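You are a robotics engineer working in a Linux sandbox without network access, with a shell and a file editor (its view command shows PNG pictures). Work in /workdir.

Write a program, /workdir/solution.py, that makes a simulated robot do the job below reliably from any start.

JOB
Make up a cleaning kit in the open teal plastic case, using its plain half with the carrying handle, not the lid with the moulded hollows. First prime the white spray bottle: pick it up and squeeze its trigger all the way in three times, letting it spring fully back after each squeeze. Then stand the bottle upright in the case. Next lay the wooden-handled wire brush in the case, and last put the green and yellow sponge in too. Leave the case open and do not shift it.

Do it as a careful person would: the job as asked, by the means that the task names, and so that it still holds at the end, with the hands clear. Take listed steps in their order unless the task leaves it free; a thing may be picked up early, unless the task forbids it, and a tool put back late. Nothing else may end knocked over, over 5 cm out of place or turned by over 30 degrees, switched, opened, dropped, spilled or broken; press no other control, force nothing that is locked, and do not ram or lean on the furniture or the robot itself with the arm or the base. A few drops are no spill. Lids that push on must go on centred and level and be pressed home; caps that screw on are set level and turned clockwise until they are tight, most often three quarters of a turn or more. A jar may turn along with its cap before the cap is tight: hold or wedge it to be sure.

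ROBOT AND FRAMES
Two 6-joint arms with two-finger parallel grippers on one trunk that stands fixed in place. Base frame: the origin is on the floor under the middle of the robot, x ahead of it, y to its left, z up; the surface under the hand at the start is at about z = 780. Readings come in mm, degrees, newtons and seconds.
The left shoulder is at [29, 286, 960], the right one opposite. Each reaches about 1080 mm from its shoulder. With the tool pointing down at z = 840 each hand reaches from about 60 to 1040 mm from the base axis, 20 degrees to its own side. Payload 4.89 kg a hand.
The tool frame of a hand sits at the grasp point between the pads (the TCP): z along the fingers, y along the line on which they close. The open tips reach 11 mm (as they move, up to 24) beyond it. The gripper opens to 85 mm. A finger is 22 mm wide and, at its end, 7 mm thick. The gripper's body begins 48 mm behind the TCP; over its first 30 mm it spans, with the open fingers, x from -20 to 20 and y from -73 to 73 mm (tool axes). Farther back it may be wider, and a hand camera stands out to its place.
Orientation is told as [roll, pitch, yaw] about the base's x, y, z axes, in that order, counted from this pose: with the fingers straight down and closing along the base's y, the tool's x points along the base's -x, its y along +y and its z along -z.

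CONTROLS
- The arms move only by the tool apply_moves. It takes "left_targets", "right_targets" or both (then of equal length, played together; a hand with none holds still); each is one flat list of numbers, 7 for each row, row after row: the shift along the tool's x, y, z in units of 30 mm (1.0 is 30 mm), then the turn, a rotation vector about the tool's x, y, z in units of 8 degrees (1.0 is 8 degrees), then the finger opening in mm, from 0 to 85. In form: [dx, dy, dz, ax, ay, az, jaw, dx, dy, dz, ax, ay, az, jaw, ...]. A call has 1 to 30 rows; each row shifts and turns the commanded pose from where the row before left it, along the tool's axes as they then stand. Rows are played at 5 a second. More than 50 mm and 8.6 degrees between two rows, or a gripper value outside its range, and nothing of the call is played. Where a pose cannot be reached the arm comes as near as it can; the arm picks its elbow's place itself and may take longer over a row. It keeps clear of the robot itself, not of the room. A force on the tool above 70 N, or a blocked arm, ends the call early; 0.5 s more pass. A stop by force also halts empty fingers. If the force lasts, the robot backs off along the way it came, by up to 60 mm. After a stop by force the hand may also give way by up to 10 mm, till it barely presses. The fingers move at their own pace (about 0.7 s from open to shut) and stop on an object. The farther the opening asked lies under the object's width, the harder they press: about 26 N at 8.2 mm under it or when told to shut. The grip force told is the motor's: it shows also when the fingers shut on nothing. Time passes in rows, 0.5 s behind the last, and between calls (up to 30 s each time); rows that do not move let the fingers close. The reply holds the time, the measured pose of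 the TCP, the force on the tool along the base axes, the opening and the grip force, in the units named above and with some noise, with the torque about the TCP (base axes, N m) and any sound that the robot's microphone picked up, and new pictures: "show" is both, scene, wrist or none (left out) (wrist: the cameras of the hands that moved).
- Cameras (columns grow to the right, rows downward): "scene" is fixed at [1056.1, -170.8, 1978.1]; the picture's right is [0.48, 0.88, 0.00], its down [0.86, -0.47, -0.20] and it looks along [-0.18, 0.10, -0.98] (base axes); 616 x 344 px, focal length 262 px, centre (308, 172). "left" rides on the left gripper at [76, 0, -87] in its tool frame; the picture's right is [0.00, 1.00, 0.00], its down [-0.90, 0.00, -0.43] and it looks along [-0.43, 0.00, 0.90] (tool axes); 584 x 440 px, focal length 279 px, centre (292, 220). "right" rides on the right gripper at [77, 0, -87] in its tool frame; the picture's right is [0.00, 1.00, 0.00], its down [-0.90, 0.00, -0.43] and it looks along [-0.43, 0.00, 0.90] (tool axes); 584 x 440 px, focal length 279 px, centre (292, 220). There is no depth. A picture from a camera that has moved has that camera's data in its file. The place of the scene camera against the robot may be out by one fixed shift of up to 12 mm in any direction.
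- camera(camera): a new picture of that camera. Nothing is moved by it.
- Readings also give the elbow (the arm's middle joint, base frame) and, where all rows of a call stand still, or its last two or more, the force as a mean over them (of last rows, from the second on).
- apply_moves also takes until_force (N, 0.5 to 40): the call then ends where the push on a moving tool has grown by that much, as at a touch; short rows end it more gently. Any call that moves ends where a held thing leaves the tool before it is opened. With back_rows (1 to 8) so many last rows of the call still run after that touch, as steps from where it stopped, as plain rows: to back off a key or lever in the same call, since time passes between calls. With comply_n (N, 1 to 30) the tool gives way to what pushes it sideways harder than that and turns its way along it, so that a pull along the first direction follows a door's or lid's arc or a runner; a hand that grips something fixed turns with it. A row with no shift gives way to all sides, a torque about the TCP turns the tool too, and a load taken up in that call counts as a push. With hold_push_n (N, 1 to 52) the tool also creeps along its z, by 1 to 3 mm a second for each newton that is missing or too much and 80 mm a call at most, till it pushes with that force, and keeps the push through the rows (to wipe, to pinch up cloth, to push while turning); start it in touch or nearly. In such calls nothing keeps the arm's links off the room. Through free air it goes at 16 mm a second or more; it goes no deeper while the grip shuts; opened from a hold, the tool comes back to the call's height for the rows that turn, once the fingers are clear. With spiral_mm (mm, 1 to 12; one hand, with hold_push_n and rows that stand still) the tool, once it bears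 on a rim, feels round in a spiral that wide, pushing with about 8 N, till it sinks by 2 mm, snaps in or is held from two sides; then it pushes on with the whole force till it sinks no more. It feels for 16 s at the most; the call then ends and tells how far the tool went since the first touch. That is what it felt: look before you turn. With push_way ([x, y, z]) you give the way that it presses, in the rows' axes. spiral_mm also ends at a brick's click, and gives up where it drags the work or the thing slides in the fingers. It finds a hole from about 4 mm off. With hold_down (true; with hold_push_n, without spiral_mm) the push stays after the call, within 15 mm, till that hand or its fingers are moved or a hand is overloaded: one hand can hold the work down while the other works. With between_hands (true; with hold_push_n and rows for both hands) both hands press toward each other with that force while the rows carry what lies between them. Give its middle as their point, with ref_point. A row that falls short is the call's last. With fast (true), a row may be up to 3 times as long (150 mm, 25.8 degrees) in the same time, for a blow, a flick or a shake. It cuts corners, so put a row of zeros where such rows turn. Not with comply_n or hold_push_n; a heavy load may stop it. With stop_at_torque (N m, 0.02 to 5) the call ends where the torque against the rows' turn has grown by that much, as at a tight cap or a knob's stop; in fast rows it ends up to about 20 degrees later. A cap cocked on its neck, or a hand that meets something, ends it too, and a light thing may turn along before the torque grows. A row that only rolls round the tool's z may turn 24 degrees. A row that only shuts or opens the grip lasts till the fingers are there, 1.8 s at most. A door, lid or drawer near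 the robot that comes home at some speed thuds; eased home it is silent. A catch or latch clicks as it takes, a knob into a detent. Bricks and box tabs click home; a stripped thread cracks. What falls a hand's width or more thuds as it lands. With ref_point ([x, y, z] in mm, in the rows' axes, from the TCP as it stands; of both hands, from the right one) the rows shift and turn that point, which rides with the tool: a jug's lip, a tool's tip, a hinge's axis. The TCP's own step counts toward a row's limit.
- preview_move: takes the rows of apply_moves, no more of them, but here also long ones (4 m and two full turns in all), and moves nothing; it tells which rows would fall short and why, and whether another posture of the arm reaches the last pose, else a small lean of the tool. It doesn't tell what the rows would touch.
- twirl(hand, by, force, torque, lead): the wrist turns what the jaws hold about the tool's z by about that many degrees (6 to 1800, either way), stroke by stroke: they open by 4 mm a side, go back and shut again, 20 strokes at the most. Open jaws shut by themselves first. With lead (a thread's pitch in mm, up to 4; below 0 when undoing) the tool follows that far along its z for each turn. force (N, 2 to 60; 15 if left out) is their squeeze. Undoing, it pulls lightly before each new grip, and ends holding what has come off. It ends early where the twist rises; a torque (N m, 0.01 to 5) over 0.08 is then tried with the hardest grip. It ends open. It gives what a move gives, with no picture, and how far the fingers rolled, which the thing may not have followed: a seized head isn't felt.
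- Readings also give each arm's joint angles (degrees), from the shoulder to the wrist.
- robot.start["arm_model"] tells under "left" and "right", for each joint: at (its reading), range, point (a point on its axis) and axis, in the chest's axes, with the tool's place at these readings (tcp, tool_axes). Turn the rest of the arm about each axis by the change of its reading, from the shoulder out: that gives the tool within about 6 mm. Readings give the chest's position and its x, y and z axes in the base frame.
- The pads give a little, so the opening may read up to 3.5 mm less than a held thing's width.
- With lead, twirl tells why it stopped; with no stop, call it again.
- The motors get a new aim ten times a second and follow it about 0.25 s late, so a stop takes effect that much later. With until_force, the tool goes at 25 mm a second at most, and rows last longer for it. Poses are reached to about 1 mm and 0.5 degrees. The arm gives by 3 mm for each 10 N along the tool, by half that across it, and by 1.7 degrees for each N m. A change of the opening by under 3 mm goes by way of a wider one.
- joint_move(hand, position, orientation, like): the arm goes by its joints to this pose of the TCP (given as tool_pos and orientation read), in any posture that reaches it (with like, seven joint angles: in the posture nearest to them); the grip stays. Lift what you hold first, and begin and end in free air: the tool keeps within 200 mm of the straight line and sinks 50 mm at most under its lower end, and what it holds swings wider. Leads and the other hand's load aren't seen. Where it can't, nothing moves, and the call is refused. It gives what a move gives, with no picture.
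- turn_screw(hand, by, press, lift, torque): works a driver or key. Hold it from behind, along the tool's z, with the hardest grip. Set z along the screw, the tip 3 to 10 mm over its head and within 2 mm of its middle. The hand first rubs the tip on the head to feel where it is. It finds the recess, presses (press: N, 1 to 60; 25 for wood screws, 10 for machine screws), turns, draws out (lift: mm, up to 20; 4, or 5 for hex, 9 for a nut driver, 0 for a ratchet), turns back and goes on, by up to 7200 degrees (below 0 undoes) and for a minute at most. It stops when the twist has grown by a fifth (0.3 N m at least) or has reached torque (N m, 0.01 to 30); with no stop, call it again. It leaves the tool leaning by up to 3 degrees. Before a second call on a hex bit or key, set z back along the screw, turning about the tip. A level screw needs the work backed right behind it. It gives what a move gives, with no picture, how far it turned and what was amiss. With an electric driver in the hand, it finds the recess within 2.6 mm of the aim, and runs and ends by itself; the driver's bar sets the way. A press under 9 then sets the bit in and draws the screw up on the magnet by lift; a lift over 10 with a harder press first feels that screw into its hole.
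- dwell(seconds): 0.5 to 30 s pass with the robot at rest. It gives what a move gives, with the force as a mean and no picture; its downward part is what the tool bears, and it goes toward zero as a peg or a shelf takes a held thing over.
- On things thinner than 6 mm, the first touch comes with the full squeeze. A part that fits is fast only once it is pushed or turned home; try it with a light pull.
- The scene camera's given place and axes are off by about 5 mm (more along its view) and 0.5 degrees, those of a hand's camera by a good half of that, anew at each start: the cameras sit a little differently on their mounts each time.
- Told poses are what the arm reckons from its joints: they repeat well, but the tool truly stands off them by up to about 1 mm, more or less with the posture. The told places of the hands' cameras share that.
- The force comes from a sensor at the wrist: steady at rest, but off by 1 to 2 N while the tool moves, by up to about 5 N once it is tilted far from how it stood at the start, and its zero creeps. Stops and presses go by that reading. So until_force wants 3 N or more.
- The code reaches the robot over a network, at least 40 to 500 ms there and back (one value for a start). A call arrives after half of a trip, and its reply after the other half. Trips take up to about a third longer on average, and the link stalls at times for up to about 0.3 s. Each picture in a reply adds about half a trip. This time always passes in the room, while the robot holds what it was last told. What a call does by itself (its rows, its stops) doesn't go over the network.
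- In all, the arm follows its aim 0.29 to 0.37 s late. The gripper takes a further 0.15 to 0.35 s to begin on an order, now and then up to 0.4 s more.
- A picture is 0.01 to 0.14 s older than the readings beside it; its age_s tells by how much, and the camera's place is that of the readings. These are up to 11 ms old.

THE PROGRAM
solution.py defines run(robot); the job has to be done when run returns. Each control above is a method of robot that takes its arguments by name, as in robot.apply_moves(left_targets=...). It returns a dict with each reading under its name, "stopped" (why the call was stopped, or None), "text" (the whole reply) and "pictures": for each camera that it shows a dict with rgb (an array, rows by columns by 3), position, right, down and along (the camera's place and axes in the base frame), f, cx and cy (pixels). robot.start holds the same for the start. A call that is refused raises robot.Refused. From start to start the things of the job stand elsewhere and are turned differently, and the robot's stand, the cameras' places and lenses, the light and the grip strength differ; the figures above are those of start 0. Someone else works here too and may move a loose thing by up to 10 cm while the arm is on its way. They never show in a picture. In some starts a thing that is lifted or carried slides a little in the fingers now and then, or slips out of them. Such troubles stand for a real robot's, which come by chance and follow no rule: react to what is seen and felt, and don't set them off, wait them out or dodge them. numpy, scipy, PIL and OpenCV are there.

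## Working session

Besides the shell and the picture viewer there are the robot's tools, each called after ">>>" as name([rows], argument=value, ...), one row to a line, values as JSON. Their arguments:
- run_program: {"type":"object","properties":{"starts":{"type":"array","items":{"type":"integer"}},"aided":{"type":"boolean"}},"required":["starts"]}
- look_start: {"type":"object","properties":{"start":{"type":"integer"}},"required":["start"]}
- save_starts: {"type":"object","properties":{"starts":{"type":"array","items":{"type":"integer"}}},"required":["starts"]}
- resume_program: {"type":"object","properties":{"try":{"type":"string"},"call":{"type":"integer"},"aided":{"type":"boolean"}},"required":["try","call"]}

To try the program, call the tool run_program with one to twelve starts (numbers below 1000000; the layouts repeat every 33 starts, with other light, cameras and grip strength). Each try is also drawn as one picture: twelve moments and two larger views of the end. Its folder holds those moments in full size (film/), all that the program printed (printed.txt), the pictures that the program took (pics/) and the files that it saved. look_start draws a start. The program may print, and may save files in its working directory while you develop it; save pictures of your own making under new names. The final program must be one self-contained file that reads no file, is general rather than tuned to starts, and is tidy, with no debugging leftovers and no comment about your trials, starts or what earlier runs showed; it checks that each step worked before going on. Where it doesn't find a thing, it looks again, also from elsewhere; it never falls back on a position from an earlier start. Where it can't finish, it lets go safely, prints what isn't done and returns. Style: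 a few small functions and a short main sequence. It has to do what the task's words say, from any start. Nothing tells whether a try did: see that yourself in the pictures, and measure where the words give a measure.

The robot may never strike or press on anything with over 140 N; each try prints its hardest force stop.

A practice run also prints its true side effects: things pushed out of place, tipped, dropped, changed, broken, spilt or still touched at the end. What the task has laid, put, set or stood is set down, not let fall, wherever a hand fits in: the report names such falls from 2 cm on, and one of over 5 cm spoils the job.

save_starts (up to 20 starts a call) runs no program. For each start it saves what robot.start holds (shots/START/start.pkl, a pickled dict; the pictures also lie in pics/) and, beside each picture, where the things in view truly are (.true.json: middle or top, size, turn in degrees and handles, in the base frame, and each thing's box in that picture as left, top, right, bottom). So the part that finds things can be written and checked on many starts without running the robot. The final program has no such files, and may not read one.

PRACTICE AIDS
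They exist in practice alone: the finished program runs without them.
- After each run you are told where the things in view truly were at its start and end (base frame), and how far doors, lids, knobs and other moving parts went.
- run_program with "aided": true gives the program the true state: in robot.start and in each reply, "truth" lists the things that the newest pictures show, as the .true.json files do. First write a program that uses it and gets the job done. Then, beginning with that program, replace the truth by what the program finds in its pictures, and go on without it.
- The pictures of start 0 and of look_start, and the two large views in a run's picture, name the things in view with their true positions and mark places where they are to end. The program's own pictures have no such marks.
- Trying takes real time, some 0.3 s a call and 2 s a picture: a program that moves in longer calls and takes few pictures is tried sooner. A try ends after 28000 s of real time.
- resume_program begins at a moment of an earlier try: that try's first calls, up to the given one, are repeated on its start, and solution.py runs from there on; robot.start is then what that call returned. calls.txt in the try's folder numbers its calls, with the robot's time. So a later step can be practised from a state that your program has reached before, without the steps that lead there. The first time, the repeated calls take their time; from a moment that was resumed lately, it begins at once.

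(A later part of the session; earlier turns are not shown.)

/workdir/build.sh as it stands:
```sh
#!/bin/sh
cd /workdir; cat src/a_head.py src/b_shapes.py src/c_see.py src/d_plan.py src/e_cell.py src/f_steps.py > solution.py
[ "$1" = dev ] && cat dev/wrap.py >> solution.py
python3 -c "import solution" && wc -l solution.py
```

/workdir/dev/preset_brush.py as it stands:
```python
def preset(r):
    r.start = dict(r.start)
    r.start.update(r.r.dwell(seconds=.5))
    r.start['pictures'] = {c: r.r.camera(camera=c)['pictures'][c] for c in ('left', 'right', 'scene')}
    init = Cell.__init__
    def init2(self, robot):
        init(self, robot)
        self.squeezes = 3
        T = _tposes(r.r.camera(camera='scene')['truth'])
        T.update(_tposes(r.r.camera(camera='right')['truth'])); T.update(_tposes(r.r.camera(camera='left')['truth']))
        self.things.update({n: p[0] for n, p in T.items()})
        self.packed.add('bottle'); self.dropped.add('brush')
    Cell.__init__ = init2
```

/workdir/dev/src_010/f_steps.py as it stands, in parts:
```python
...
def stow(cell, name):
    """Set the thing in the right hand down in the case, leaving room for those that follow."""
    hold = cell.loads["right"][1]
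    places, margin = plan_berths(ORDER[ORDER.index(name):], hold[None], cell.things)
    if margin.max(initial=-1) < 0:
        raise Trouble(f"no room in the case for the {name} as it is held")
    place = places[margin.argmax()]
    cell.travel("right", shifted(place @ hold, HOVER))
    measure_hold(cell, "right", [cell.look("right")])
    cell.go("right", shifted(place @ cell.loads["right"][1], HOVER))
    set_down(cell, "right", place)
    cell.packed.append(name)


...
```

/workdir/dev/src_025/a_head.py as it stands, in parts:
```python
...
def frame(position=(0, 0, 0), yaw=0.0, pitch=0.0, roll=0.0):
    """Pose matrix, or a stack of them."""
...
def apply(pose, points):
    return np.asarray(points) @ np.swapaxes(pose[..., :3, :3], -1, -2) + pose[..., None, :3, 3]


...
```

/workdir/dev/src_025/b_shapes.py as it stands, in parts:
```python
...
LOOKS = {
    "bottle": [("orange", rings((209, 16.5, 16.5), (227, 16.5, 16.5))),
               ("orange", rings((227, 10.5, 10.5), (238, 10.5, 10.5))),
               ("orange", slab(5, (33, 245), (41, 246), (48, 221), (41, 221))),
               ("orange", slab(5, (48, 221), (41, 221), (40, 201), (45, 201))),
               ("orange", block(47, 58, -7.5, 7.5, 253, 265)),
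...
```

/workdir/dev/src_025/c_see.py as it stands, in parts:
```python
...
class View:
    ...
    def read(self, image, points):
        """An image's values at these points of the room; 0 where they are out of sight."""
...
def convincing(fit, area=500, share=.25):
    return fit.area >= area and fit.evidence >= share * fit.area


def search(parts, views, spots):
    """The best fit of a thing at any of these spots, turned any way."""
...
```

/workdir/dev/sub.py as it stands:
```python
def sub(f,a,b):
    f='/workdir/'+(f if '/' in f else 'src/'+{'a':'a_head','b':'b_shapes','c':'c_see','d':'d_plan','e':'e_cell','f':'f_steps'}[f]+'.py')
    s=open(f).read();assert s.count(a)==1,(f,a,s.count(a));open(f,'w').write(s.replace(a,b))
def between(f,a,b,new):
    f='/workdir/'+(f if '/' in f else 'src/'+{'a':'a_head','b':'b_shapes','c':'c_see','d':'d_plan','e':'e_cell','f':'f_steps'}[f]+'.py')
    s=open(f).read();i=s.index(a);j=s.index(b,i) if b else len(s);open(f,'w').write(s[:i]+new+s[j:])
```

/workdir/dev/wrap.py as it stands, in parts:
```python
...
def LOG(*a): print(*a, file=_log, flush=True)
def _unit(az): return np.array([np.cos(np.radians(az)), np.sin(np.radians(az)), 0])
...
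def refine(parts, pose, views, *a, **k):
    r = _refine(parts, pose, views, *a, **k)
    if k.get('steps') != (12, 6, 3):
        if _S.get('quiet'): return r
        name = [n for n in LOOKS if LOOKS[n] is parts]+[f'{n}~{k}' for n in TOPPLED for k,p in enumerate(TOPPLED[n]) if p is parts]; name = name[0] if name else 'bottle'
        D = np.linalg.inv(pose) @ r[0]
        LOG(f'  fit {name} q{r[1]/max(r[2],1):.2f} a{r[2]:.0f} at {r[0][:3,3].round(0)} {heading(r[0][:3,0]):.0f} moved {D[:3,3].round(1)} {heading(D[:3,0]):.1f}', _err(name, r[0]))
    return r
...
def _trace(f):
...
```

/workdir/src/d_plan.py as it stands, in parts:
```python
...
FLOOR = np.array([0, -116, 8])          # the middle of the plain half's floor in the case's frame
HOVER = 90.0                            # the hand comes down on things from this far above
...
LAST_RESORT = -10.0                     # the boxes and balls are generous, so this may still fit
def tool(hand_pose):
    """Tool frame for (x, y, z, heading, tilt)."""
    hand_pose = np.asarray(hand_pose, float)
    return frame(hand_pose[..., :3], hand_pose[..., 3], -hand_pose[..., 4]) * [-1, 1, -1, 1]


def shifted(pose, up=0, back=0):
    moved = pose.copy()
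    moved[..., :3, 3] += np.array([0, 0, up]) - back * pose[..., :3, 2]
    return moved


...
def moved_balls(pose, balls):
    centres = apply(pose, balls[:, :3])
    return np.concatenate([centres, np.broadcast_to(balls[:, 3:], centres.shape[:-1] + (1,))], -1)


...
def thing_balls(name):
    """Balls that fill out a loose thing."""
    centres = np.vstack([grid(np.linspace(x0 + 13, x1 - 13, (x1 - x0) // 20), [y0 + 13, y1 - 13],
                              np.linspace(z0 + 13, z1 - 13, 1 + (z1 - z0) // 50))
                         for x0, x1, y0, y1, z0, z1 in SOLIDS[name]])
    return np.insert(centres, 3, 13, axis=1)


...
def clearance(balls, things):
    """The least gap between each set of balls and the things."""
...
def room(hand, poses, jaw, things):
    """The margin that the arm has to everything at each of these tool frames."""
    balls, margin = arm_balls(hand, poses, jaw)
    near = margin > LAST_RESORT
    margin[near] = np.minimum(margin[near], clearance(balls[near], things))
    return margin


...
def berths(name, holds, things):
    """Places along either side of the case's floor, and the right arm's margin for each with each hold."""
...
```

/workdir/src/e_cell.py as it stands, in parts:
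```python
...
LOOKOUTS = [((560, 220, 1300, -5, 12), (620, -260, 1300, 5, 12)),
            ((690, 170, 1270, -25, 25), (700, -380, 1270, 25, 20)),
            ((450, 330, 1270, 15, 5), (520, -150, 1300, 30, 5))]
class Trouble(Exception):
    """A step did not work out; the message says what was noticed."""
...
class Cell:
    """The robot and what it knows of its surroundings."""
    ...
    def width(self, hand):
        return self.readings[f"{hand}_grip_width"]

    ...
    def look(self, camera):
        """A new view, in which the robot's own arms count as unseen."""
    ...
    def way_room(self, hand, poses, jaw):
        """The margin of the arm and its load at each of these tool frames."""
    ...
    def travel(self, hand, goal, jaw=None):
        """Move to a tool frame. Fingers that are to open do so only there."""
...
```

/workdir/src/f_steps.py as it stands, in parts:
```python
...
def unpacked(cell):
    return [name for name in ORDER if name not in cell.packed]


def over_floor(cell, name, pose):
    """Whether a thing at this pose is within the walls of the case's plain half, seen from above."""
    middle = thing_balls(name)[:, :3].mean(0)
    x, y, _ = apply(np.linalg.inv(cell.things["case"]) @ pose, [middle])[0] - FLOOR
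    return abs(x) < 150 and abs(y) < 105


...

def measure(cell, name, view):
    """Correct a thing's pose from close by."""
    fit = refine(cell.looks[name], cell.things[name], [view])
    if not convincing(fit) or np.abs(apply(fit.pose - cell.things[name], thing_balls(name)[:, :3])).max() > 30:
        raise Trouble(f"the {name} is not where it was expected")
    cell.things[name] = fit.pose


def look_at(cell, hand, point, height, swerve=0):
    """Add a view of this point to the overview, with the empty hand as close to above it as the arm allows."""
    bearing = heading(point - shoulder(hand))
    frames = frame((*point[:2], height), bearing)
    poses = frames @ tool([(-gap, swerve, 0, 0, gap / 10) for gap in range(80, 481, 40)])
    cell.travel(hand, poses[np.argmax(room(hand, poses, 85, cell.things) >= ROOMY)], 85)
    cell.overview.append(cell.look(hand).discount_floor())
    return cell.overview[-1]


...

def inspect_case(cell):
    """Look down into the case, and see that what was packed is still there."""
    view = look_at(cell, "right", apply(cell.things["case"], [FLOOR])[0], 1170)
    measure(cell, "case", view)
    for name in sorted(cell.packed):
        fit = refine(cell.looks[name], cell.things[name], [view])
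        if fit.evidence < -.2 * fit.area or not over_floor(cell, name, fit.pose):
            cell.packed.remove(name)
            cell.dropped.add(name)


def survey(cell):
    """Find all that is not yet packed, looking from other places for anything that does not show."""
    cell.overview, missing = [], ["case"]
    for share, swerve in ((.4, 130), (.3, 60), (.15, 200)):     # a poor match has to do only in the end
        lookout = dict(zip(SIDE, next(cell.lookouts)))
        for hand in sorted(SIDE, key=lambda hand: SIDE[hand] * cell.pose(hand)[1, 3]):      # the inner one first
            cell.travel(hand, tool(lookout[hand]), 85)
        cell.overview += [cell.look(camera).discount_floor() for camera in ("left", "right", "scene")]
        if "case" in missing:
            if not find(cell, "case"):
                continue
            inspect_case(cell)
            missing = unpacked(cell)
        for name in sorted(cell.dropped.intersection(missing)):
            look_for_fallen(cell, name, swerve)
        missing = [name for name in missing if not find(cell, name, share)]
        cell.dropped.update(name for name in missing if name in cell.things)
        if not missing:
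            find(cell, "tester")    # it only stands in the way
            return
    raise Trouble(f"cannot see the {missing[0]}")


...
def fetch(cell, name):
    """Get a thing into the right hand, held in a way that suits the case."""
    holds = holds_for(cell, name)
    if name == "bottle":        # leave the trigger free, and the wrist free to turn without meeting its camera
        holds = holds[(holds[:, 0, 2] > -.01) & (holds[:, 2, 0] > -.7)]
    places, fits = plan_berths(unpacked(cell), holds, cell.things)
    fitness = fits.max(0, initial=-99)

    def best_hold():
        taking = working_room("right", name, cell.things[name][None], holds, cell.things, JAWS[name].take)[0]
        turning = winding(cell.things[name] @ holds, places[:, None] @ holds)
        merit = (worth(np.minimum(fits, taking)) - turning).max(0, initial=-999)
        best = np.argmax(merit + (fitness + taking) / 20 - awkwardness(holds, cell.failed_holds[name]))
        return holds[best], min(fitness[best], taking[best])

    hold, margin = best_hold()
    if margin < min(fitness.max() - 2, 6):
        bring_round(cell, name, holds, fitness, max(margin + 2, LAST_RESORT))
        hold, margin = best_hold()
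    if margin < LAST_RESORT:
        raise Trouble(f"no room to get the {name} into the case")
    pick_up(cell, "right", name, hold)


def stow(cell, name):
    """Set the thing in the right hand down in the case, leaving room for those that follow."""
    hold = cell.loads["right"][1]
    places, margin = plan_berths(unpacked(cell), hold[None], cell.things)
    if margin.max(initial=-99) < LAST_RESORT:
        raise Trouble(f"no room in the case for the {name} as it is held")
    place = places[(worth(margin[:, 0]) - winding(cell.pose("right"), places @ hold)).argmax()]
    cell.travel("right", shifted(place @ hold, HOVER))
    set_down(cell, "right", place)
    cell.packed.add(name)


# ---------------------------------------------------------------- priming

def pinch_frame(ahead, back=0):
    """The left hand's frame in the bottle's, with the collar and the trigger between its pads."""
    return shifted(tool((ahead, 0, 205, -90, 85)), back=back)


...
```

View /workdir/view/a.png

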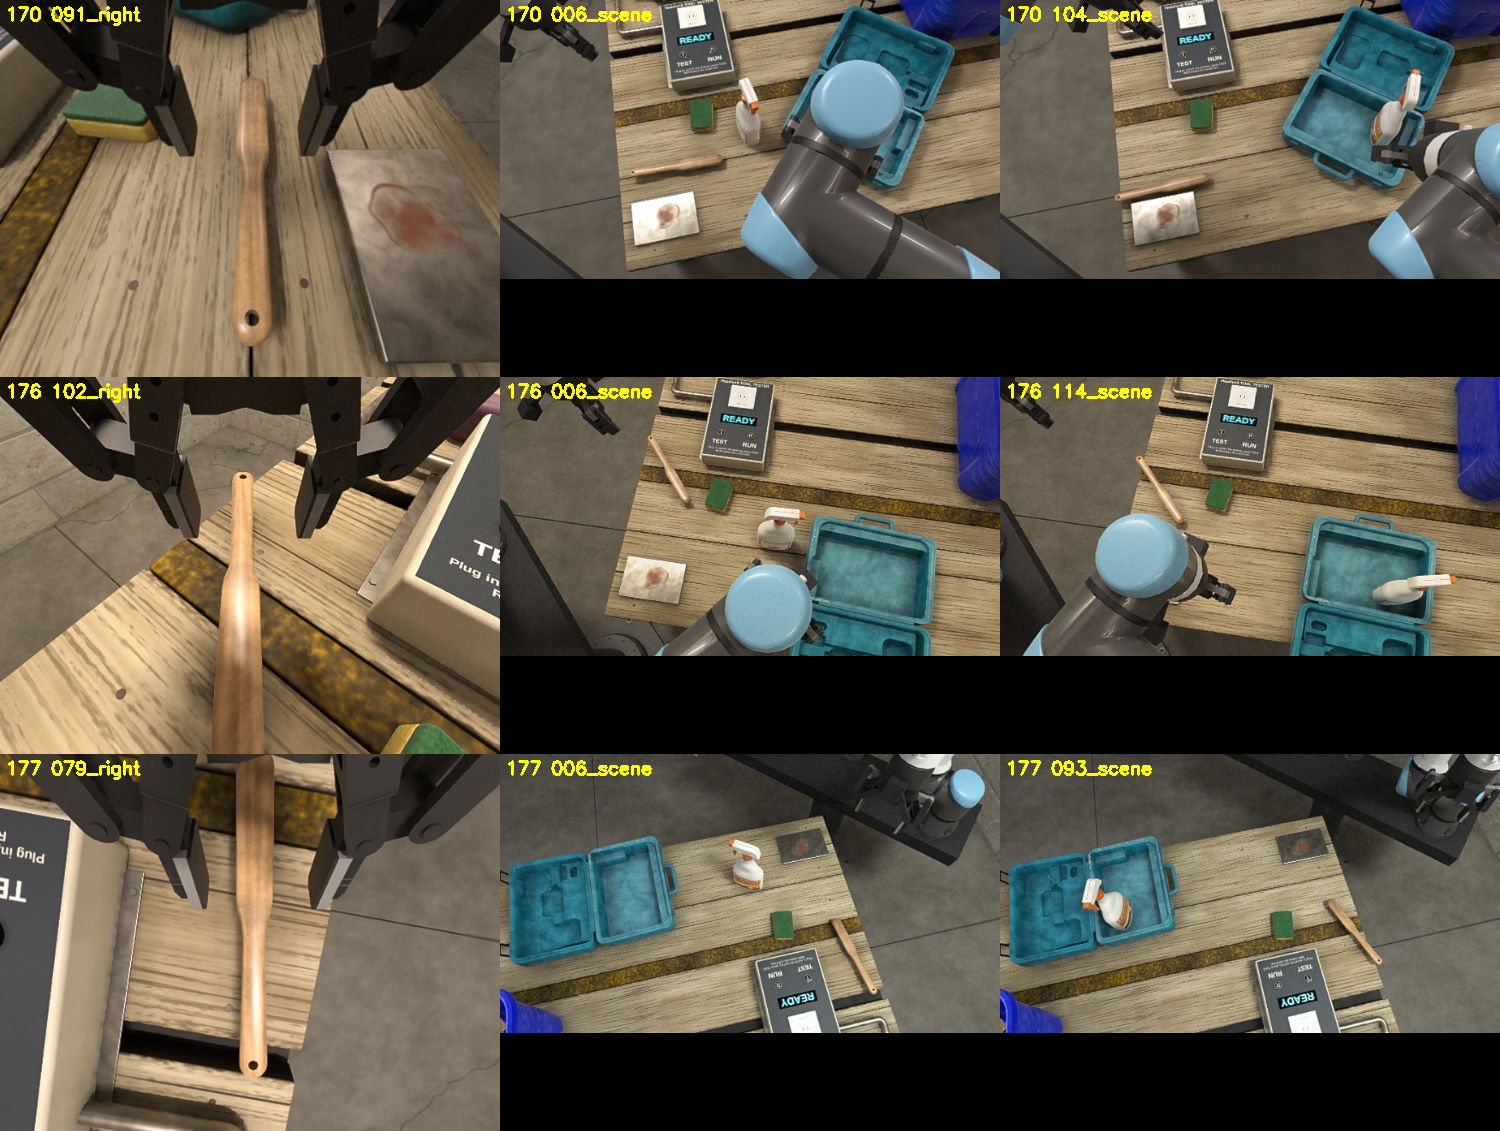

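```bash
cd /workdir; python3 - <<'E'
import glob,re
for f in sorted(glob.glob('runs/0[12]*/log.txt')+glob.glob('runs/032*/log.txt')):
    if f[5:8]<'014': continue
    L=open(f).read().split('\n'); out=[]
    for i,l in enumerate(L):
        if l.startswith('  fit case') and i+1<len(L):
            j=i+1; row=[]
            while L[j].startswith('  fit') and 'case' not in L[j]:
                m=re.search(r'fit (\S+) q(\S+) a(\d+) .* moved \[(.*?)\] (\S+)',L[j]); v=m[4].split()
                row.append(f'{m[1][:8]} q{m[2]} a{m[3]} {float(v[0]):.0f},{float(v[1]):.0f},{float(m[5]):.0f}°'); j+=1
            if len(row)>=2 and 'snap' in L[i-1] and 'right' in L[i-1]: out.append(' | '.join(row))
    if out: print(f[5:-8],out[-1])
E
grep -h "margin" runs/01[4-9]*/log.txt runs/020*/log.txt | awk '{print int($2)}' | sort -n | uniq -c | tr '\n' ';'
```

```text
014_start42 bottle q0.78 a6067 -4,0,-0° | brush q0.74 a2976 -1,-0,-0° | sponge q0.93 a2955 -2,2,-0°
014_start44 bottle q0.70 a9961 5,-1,2° | brush q0.72 a2623 -2,-2,0° | sponge q0.91 a2644 -1,0,-1°
014_start49 bottle q0.85 a7114 0,0,-0° | brush q0.36 a2659 -50,-3,1° | sponge q0.90 a2559 -2,0,0°
014_start52 bottle q0.80 a4892 -3,-1,0° | brush q0.74 a2305 3,-1,-0° | sponge q0.94 a2288 -1,-1,-1°
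014_start53 bottle q0.76 a11396 1,-2,-1° | brush q0.72 a2905 -32,1,0° | sponge q0.91 a1952 -1,-0,0°
014_start54 bottle q0.75 a8840 4,1,1° | brush q0.75 a2376 4,2,0° | sponge q0.86 a2719 1,-0,1°
014_start55 bottle q0.72 a7310 -0,-1,0° | brush~1 q0.03 a2564 -2,-2,1° | sponge q0.95 a2753 -2,2,-1°
014_start56 bottle q0.83 a7223 -2,0,-0° | brush q0.35 a2921 2,-4,-0° | sponge q0.92 a2392 -1,-1,2°
014_start58 bottle q0.74 a5430 -0,1,0° | brush q0.74 a2611 2,0,0° | sponge q0.89 a2589 -2,2,-2°
014_start59 bottle q0.75 a7239 -7,-1,0° | brush q0.71 a3089 -5,-0,-0° | sponge q0.93 a2122 -0,2,1°
014_start60 bottle q0.83 a5977 -1,2,1° | brush q0.82 a3074 2,-1,0° | sponge q0.93 a2600 0,1,-0°
014_start61 bottle q0.72 a5147 2,0,0° | brush q0.78 a2661 -1,0,0° | sponge q0.95 a2401 1,-0,-1°
016_start134 bottle q0.80 a5740 2,-2,-1° | brush q0.86 a2481 5,-2,0° | sponge q0.94 a2422 -3,0,0°
016_start135 bottle q0.70 a9314 3,-0,0° | brush q0.50 a2834 -5,1,0° | sponge q0.95 a2814 -1,1,0°
017_start131 bottle q0.77 a11701 3,1,-0° | brush q0.74 a3160 2,-0,-0° | sponge q0.93 a2018 3,-0,-0°
017_start134 bottle q0.83 a6228 3,1,-1° | brush q0.76 a2498 0,-1,1° | sponge q0.97 a3007 -1,-1,1°
017_start135 bottle q0.69 a9131 2,-0,4° | brush q0.49 a2836 -3,1,0° | sponge q0.95 a2811 0,0,-1°
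020_start129 bottle q0.75 a7384 2,1,2° | brush q0.70 a3305 3,-1,-0° | sponge q0.90 a2106 2,1,-1°
020_start135 bottle q0.71 a9356 3,-0,0° | brush q0.45 a2885 1,-2,2° | sponge q0.91 a2948 5,3,0°
020_start136 bottle q0.62 a4572 2,-3,1° | brush q0.41 a2326 3,1,1° | sponge q0.88 a2259 -2,2,-0°
020_start140 bottle q0.76 a5828 1,-0,1° | brush q0.66 a2534 -0,1,-0° | sponge q0.91 a2968 1,-0,1°
020_start141 bottle q0.79 a6076 2,0,-1° | brush q0.76 a2949 -5,1,-0° | sponge q0.93 a2973 -0,0,0°
020_start142 bottle q0.73 a6133 3,1,0° | brush q0.86 a2576 -6,-1,0° | sponge q0.91 a2858 -2,-0,-1°
020_start143 bottle q0.80 a5868 4,-0,3° | brush q0.71 a2865 -1,-1,0° | sponge q0.95 a2834 -2,-1,-0°
020_start144 bottle q0.78 a6808 2,-2,1° | brush q0.78 a3120 -0,3,-0° | sponge q0.94 a2493 -2,2,0°
022_start145 bottle q0.69 a10822 -1,1,3° | brush~1 q0.65 a2635 1,-1,-1° | sponge q0.91 a2013 0,-3,-0°
023_start152 bottle q0.73 a6795 2,0,-1° | brush~1 q0.56 a7453 9,-8,4° | brush~1 q0.23 a7232 -10,-6,-4° | brush~1 q0.56 a7453 0,-0,0° | sponge q0.89 a6272 0,0,-0° | tester q0.57 a29130 0,0,0°
024_start130 bottle q0.76 a8961 0,-1,2° | brush~1 q0.65 a3042 0,-3,-0° | sponge q0.94 a2122 -3,3,1°
024_start133 bottle q0.81 a12192 3,-0,0° | brush q0.72 a2937 -0,1,-0° | sponge q0.93 a2040 1,-1,0°
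024_start138 bottle q0.78 a11176 -0,2,-1° | brush~0 q0.54 a2824 1,3,-0° | sponge q0.86 a1999 1,2,-1°
024_start141 bottle q0.75 a7310 1,0,-1° | brush~2 q0.62 a2739 -0,5,2° | sponge q0.93 a2840 -2,1,-1°
024_start145 bottle q0.63 a25284 0,0,-0° | brush q0.86 a5731 0,0,0° | sponge q0.70 a6895 -1,-1,1° | tester q0.53 a26889 -0,-0,-0°
024_start152 bottle q0.63 a17915 0,-0,0° | brush q0.75 a4454 -2,1,-0° | sponge q0.88 a4979 0,1,0° | tester q0.49 a23590 -1,-1,-1°
025_start132 bottle q0.84 a4733 -2,-0,0° | brush q0.82 a2466 7,0,-0° | sponge q0.95 a2599 1,-0,0°
025_start134 bottle q0.58 a12378 0,1,0° | brush q0.90 a2424 -1,1,-0° | sponge q0.85 a4231 3,0,-1° | tester q0.54 a23848 2,0,1°
025_start137 bottle q0.66 a17980 1,0,-0° | brush q0.88 a6076 -2,0,-0° | sponge q0.77 a4514 0,0,1° | tester q0.59 a22163 -1,-0,-0°
025_start139 bottle q0.56 a12167 0,0,-0° | brush q0.92 a4958 0,0,-0° | sponge q0.93 a3437 0,0,-0° | tester q0.53 a18265 0,-0,0°
025_start146 bottle q0.74 a15991 1,-1,-1° | brush q0.94 a4614 0,-0,-0° | sponge q0.94 a3467 0,-0,-1° | tester q0.55 a18769 0,-0,-0°
025_start153 bottle q0.60 a18881 0,0,-0° | brush q0.93 a1976 0,0,0° | sponge q0.91 a3677 0,-0,2° | tester q0.53 a19917 -2,0,-1°
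032_start172 bottle q0.74 a8539 2,-0,1° | brush q0.75 a3467 -3,0,-0° | sponge q0.92 a2124 0,-1,-0°
      1 1;      2 3;      4 4;     11 5;     31 6;     18 7;     39 8;     42 9;     13 10;     13 11;      4 12;
```

```bash
cd /workdir; for r in 014_start49 014_start53; do grep -E "fit (brush|case)" runs/$r/log.txt | tail -4 | cut -c1-170; echo; done; grep -h "fit case" runs/0{16,17,20,22,24,25,32}*/log.txt | sed -e 's/.*\(q[0-9.]*\) \(a[0-9]*\).*moved \(\[[^]]*\] [-0-9.]*\) *\(ERR \[[^]]*\] yaw [-0-9.]*\)\?.*/\1 \2 \3 \4/' | awk 'NR%6==0' | head -40; grep -n "packed" src/*.py dev/preset_*.py
```

```text
  fit brush q0.97 a11780 at [558. 159. 780.] -38 moved [-0.  0.  0.] 0.4 ERR [-1.4 -0.2 -0. ] yaw 0.7 pitch -0.0 truetilt 0
  fit brush q0.85 a11788 at [ 901. -304.  788.] 120 moved [-2.   1.2  0. ] -0.0 ERR [-0.1  0.3 -0. ] yaw -0.5 pitch -0.0 truetilt 0
  fit case q0.76 a72611 at [ 771. -393.  780.] 128 moved [ 0.9 -0.   0. ] 0.2 ERR [-1.4  2.1  0. ] yaw 0.8 pitch -0.0 truetilt 0
  fit brush q0.36 a2659 at [ 928. -346.  788.] 121 moved [-50.   -2.8   0. ] 1.3 ERR [-50.1  -2.2  -0. ] yaw 0.8 pitch -0.0 truetilt 0

  fit brush q1.00 a8583 at [681. 297. 780.] -106 moved [13.  -2.1  0. ] -0.0 ERR [10.9  0.6 -0. ] yaw -0.1 pitch -0.0 truetilt 0
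  fit brush q0.90 a8999 at [ 917. -331.  788.] 140 moved [19. -1.  0.] -0.9 ERR [29.3 -0.8  0. ] yaw -0.4 pitch -0.0 truetilt 0
  fit case q0.61 a56971 at [1041. -237.  780.] -43 moved [-0.1 -0.   0. ] 0.2 ERR [ 0.6 -3.8  0. ] yaw 0.7 pitch -0.0 truetilt 0
  fit brush q0.72 a2905 at [ 941. -352.  788.] 140 moved [-32.   1.   0.] 0.0 ERR [-2.7  0.4  0. ] yaw -0.4 pitch -0.0 truetilt 0

q0.96 a78879 [-3.  2.  0.] 0.2 ERR [-0.6  0.5  0. ] yaw -0.8
q0.67 a69717 [0. 2. 0.] -0.0 ERR [-0.5  6.1  0. ] yaw 0.7
q0.76 a60810 [-1.  3.  0.] -0.0 ERR [-1.9 -1.1  0. ] yaw 0.4
q0.82 a55321 [-0.  0.  0.] -0.0 ERR [ 1.9 -2.6  0. ] yaw -0.0
q0.93 a64391 [0.1 1.  0. ] -0.2 ERR [-1.4  4.5  0. ] yaw 0.3
q0.86 a58708 [-1.  1.  0.] 0.0 ERR [-0.6 -4.7  0. ] yaw 0.4
q0.96 a69282 [ 0.9 -1.   0. ] 0.2 ERR [2.8 1.5 0. ] yaw -0.7
q0.90 a74605 [-0.1 -0.   0. ] 0.2 ERR [-0.6 -1.3  0. ] yaw -0.2
q0.78 a75412 [-0.9  0.   0. ] -0.2 ERR [ 1.8 -0.1  0. ] yaw -0.3
q0.81 a86649 [-1.1 -1.   0. ] 0.4 ERR [ 0.6 -3.4  0. ] yaw -0.1
q0.96 a65019 [ 2.1 -0.   0. ] -0.4 ERR [0.1 0.7 0. ] yaw 0.2
q0.71 a64902 [-0.1 -0.   0. ] 0.4 ERR [-1.4  0.   0. ] yaw 0.8
q0.81 a86387 [-1.1 -0.   0. ] 0.2 ERR [-3.7  0.1  0. ] yaw 0.8
q0.97 a61321 [ 1.2 -1.   0. ] -0.6 ERR [0.3 0.7 0. ] yaw -0.4
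q0.63 a61572 [ 1.2 -3.   0. ] -0.6 ERR [ 0.  -0.7  0. ] yaw -0.5
q0.89 a69577 [ 0.1 -0.   0. ] -0.2 ERR [2.4 1.9 0. ] yaw -0.9
q0.83 a69418 [ 0.1 -0.   0. ] -0.4 ERR [2.7 1.5 0. ] yaw -0.8
q0.81 a84485 [ 1.1 -0.   0. ] -0.2 ERR [0.5 1.7 0. ] yaw 0.1
q0.86 a61612 [ 1.1 -1.   0. ] -0.2 ERR [ 2.  -3.1  0. ] yaw -0.3
q0.86 a61844 [ 1. -2.  0.] -0.0 ERR [ 1.7 -2.5  0. ] yaw -0.2
q0.86 a61395 [ 1.1 -3.   0. ] -0.4 ERR [ 1.7 -3.5  0. ] yaw -0.2
q0.86 a61674 [ 1.2 -2.   0. ] -0.6 ERR [ 1.8 -2.5  0. ] yaw -0.4
q0.86 a61646 [ 1.2 -2.   0. ] -0.6 ERR [ 2.1 -3.2  0. ] yaw -0.5
q0.97 a55093 [4.1 0.1 0. ] -0.2 ERR [-0.3 -1.4  0. ] yaw -0.1
q0.75 a55112 [3.2 2.  0. ] -0.6 ERR [-0.2  0.   0. ] yaw -0.3
q0.67 a54225 [7.2 2.3 0. ] -0.4 ERR [ 0.5 -1.4  0. ] yaw -0.2
q0.67 a55043 [4.  1.3 0. ] 0.0 ERR [-0.3 -0.2  0. ] yaw -0.3
q0.67 a54717 [6.1 1.3 0. ] -0.2 ERR [ 0.5 -0.7  0. ] yaw -0.4
q0.96 a66233 [ 1.1 -3.   0. ] -0.4 ERR [ 0.3 -4.   0. ] yaw 0.3
q0.92 a68375 [-0.1  1.   0. ] 0.2 ERR [ 1.3 -0.4  0. ] yaw -0.5
q0.71 a68114 [-1.8  2.   0. ] -0.8 ERR [-1.2  0.7  0. ] yaw -1.0
q0.71 a68228 [ 0. -1.  0.] -0.2 ERR [-1.   0.3  0. ] yaw -1.1
q0.71 a68148 [0. 0. 0.] -0.0 ERR [-1.6 -0.5  0. ] yaw -0.8
q0.93 a62342 [-0.1 -0.   0. ] 0.2 ERR [4.2 3.5 0. ] yaw -0.5
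q0.75 a60724 [ 2.1 -0.   0. ] -0.4 ERR [3.9 2.4 0. ] yaw -0.4
q0.75 a60986 [ 0.1 -0.   0. ] -0.4 ERR [3.5 1.4 0. ] yaw -0.4
q0.75 a61124 [-0.  1.  0.] 0.0 ERR [4.2 2.4 0. ] yaw -0.6
q0.92 a52135 [1. 0. 0.] 0.0 ERR [ 0.3 -2.3  0. ] yaw 0.0
q0.93 a51877 [0. 1. 0.] -0.0 ERR [ 0.  -0.5  0. ] yaw 0.1
q0.92 a52479 [ 1. -1.  0.] 0.0 ERR [ 0.9 -0.9  0. ] yaw 0.0
src/e_cell.py:79:        self.packed, self.squeezes = set(), 0
src/f_steps.py:3:def unpacked(cell):
src/f_steps.py:4:    return [name for name in ORDER if name not in cell.packed]
src/f_steps.py:70:    """Look down into the case, and see that what was packed is still there."""
src/f_steps.py:73:    for name in sorted(cell.packed):
src/f_steps.py:76:            cell.packed.remove(name)
src/f_steps.py:81:    """Find all that is not yet packed, looking from other places for anything that does not show."""
src/f_steps.py:92:            missing = unpacked(cell)
src/f_steps.py:248:    places, fits = plan_berths(unpacked(cell), holds, cell.things)
src/f_steps.py:270:    places, margin = plan_berths(unpacked(cell), hold[None], cell.things)
src/f_steps.py:276:    cell.packed.add(name)
src/f_steps.py:374:    for name in unpacked(cell):
src/f_steps.py:380:    if unpacked(cell):
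src/f_steps.py:381:        raise Trouble(f"the {unpacked(cell)[0]} is no longer where it was put")
src/f_steps.py:392:            print("The bottle is primed and the kit is packed.")
src/f_steps.py:398:    print(f"Not finished: {cell.squeezes} of 3 squeezes made; not packed: {', '.join(unpacked(cell)) or 'nothing'}.")
dev/preset_brush.py:12:        self.packed.add('bottle'); self.dropped.add('brush')
```

```bash
cd /workdir; cp -r src dev/src_030; cd dev; python3 - <<'E'
from sub import *
sub('e', '''        self.packed, self.squeezes = set(), 0
''', '''        self.packed = []        # what has been put into the case, in that order
        self.berths = {}        # name: pose in the case's frame, of what has been seen to be in it
        self.squeezes = 0
''')
between('f', 'def measure(', 'def look_at(', '''def offset(name, pose, other):
    """How far the parts of a thing are apart between two poses."""
    return np.abs(apply(pose - other, thing_balls(name)[:, :3])).max()


def measure(cell, name, view):
    """Correct a thing's pose from close by."""
    fit = refine(cell.looks[name], cell.things[name], [view])
    if not convincing(fit) or offset(name, fit.pose, cell.things[name]) > 30:
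        raise Trouble(f"the {name} is not where it was expected")
    cell.things[name] = fit.pose


''')
between('f', 'def inspect_case(', 'def survey(', '''def carry_along(cell):
    """What is in the case goes where the case goes."""
    cell.things.update({name: cell.things["case"] @ berth for name, berth in cell.berths.items()})


def follow_case(cell):
    """See from afar whether someone has moved the case, while the right hand waits over it."""
    cell.travel("left", tool(LOOKOUTS[0][0]), 85)
    views = [cell.look(camera) for camera in ("left", "scene")]
    fit = refine(LOOKS["case"], cell.things["case"], views, steps=(32, 16, 8, 4, 2))
    if convincing(fit):
        cell.things["case"] = fit.pose
        carry_along(cell)
        cell.overview += views


def unpack(cell, name):
    """Count a thing as still to be packed; it will be looked for and taken up again."""
    cell.packed.remove(name)
    cell.berths.pop(name, None)
    cell.dropped.add(name)


def inspect_case(cell):
    """Look down into the case. Tells which of the things put there are not on its floor, clear of its walls."""
    view = look_at(cell, "right", apply(cell.things["case"], [FLOOR])[0], 1170)
    measure(cell, "case", view)
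    carry_along(cell)
    case, astray = cell.things["case"], []
    for name in list(cell.packed):
        fit = refine(cell.looks[name], cell.things[name], [view])
        if convincing(fit, share=.6) and offset(name, fit.pose, cell.things[name]) > 15:
            cell.things[name] = fit.pose
        cell.berths[name] = np.linalg.inv(case) @ cell.things[name]
        gap = clearance(moved_balls(cell.things[name][None], thing_balls(name)), {"case": case})[0]
        if fit.evidence < -.2 * fit.area or not over_floor(cell, name, fit.pose) or gap < LAST_RESORT:
            unpack(cell, name)
            astray.append(name)
    return astray


''')
sub('f', '''    fitness = fits.max(0, initial=-99)

''', '''    fitness = fits.max(0, initial=-99)
    if fitness.max() < LAST_RESORT and cell.packed:
        unpack(cell, last := cell.packed[-1])
        raise Trouble(f"the {last} has to make room for the {name}")

''')
sub('f', '''    set_down(cell, "right", place)
    cell.packed.add(name)
''', '''    try:
        set_down(cell, "right", place)
    except Trouble:
        if "right" in cell.loads:
            follow_case(cell)
        raise
    cell.packed.append(name)
    if astray := inspect_case(cell):
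        raise Trouble(f"the {astray[0]} is not properly in the case")
''')
sub('f', '''    inspect_case(cell)
    if unpacked(cell):
        raise Trouble(f"the {unpacked(cell)[0]} is no longer where it was put")
''', '')
sub('dev/preset_brush.py', "packed.add(", "packed.append(")
E
cat > stress_case.py <<'E'
# staged: the program's belief of the case is displaced just before a set-down in it (as if the case had been moved)
_RNG = np.random.default_rng()
_WHICH = [str(_RNG.choice(['bottle', 'bottle', 'brush', 'brush', 'sponge']))]
_init = Cell.__init__
def _init2(self, robot):
    _init(self, robot); self.squeezes = 3
Cell.__init__ = _init2
_sd = set_down
def set_down(cell, hand, place):
    name, hold = cell.loads[hand]
    if name in _WHICH and over_floor(cell, name, place):
        _WHICH.clear()
        mid = frame(apply(cell.things['case'], [FLOOR])[0] * [1, 1, 0])
        for _ in range(300):
            d = _RNG.uniform(35, 100) * _unit(_RNG.uniform(0, 360)); yaw = _RNG.uniform(-8, 8)
            D = mid @ frame(d, yaw) @ np.linalg.inv(mid)
            hover = shifted(D @ place @ hold, HOVER)
            if cell.way_room(hand, hover[None], cell.width(hand))[0] > 5 and room(hand, (D @ place @ hold)[None], 60, {})[0] > 0: break
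        LOG(f'STAGE {name} d {d.round()} yaw {yaw:.0f}'); print(f'STAGE {name} d {d.round()} yaw {yaw:.0f}')
        cell.travel(hand, hover)
        for n in ['case', *cell.packed]: cell.things[n] = D @ cell.things[n]
        place = D @ place
    return _sd(cell, hand, place)
for _n in 'follow_case inspect_case'.split(): globals()[_n] = _trace(globals()[_n])
E
cp stress_case.py stress.py; cd ..; ./build.sh dev
```

```text
1267 solution.py
```

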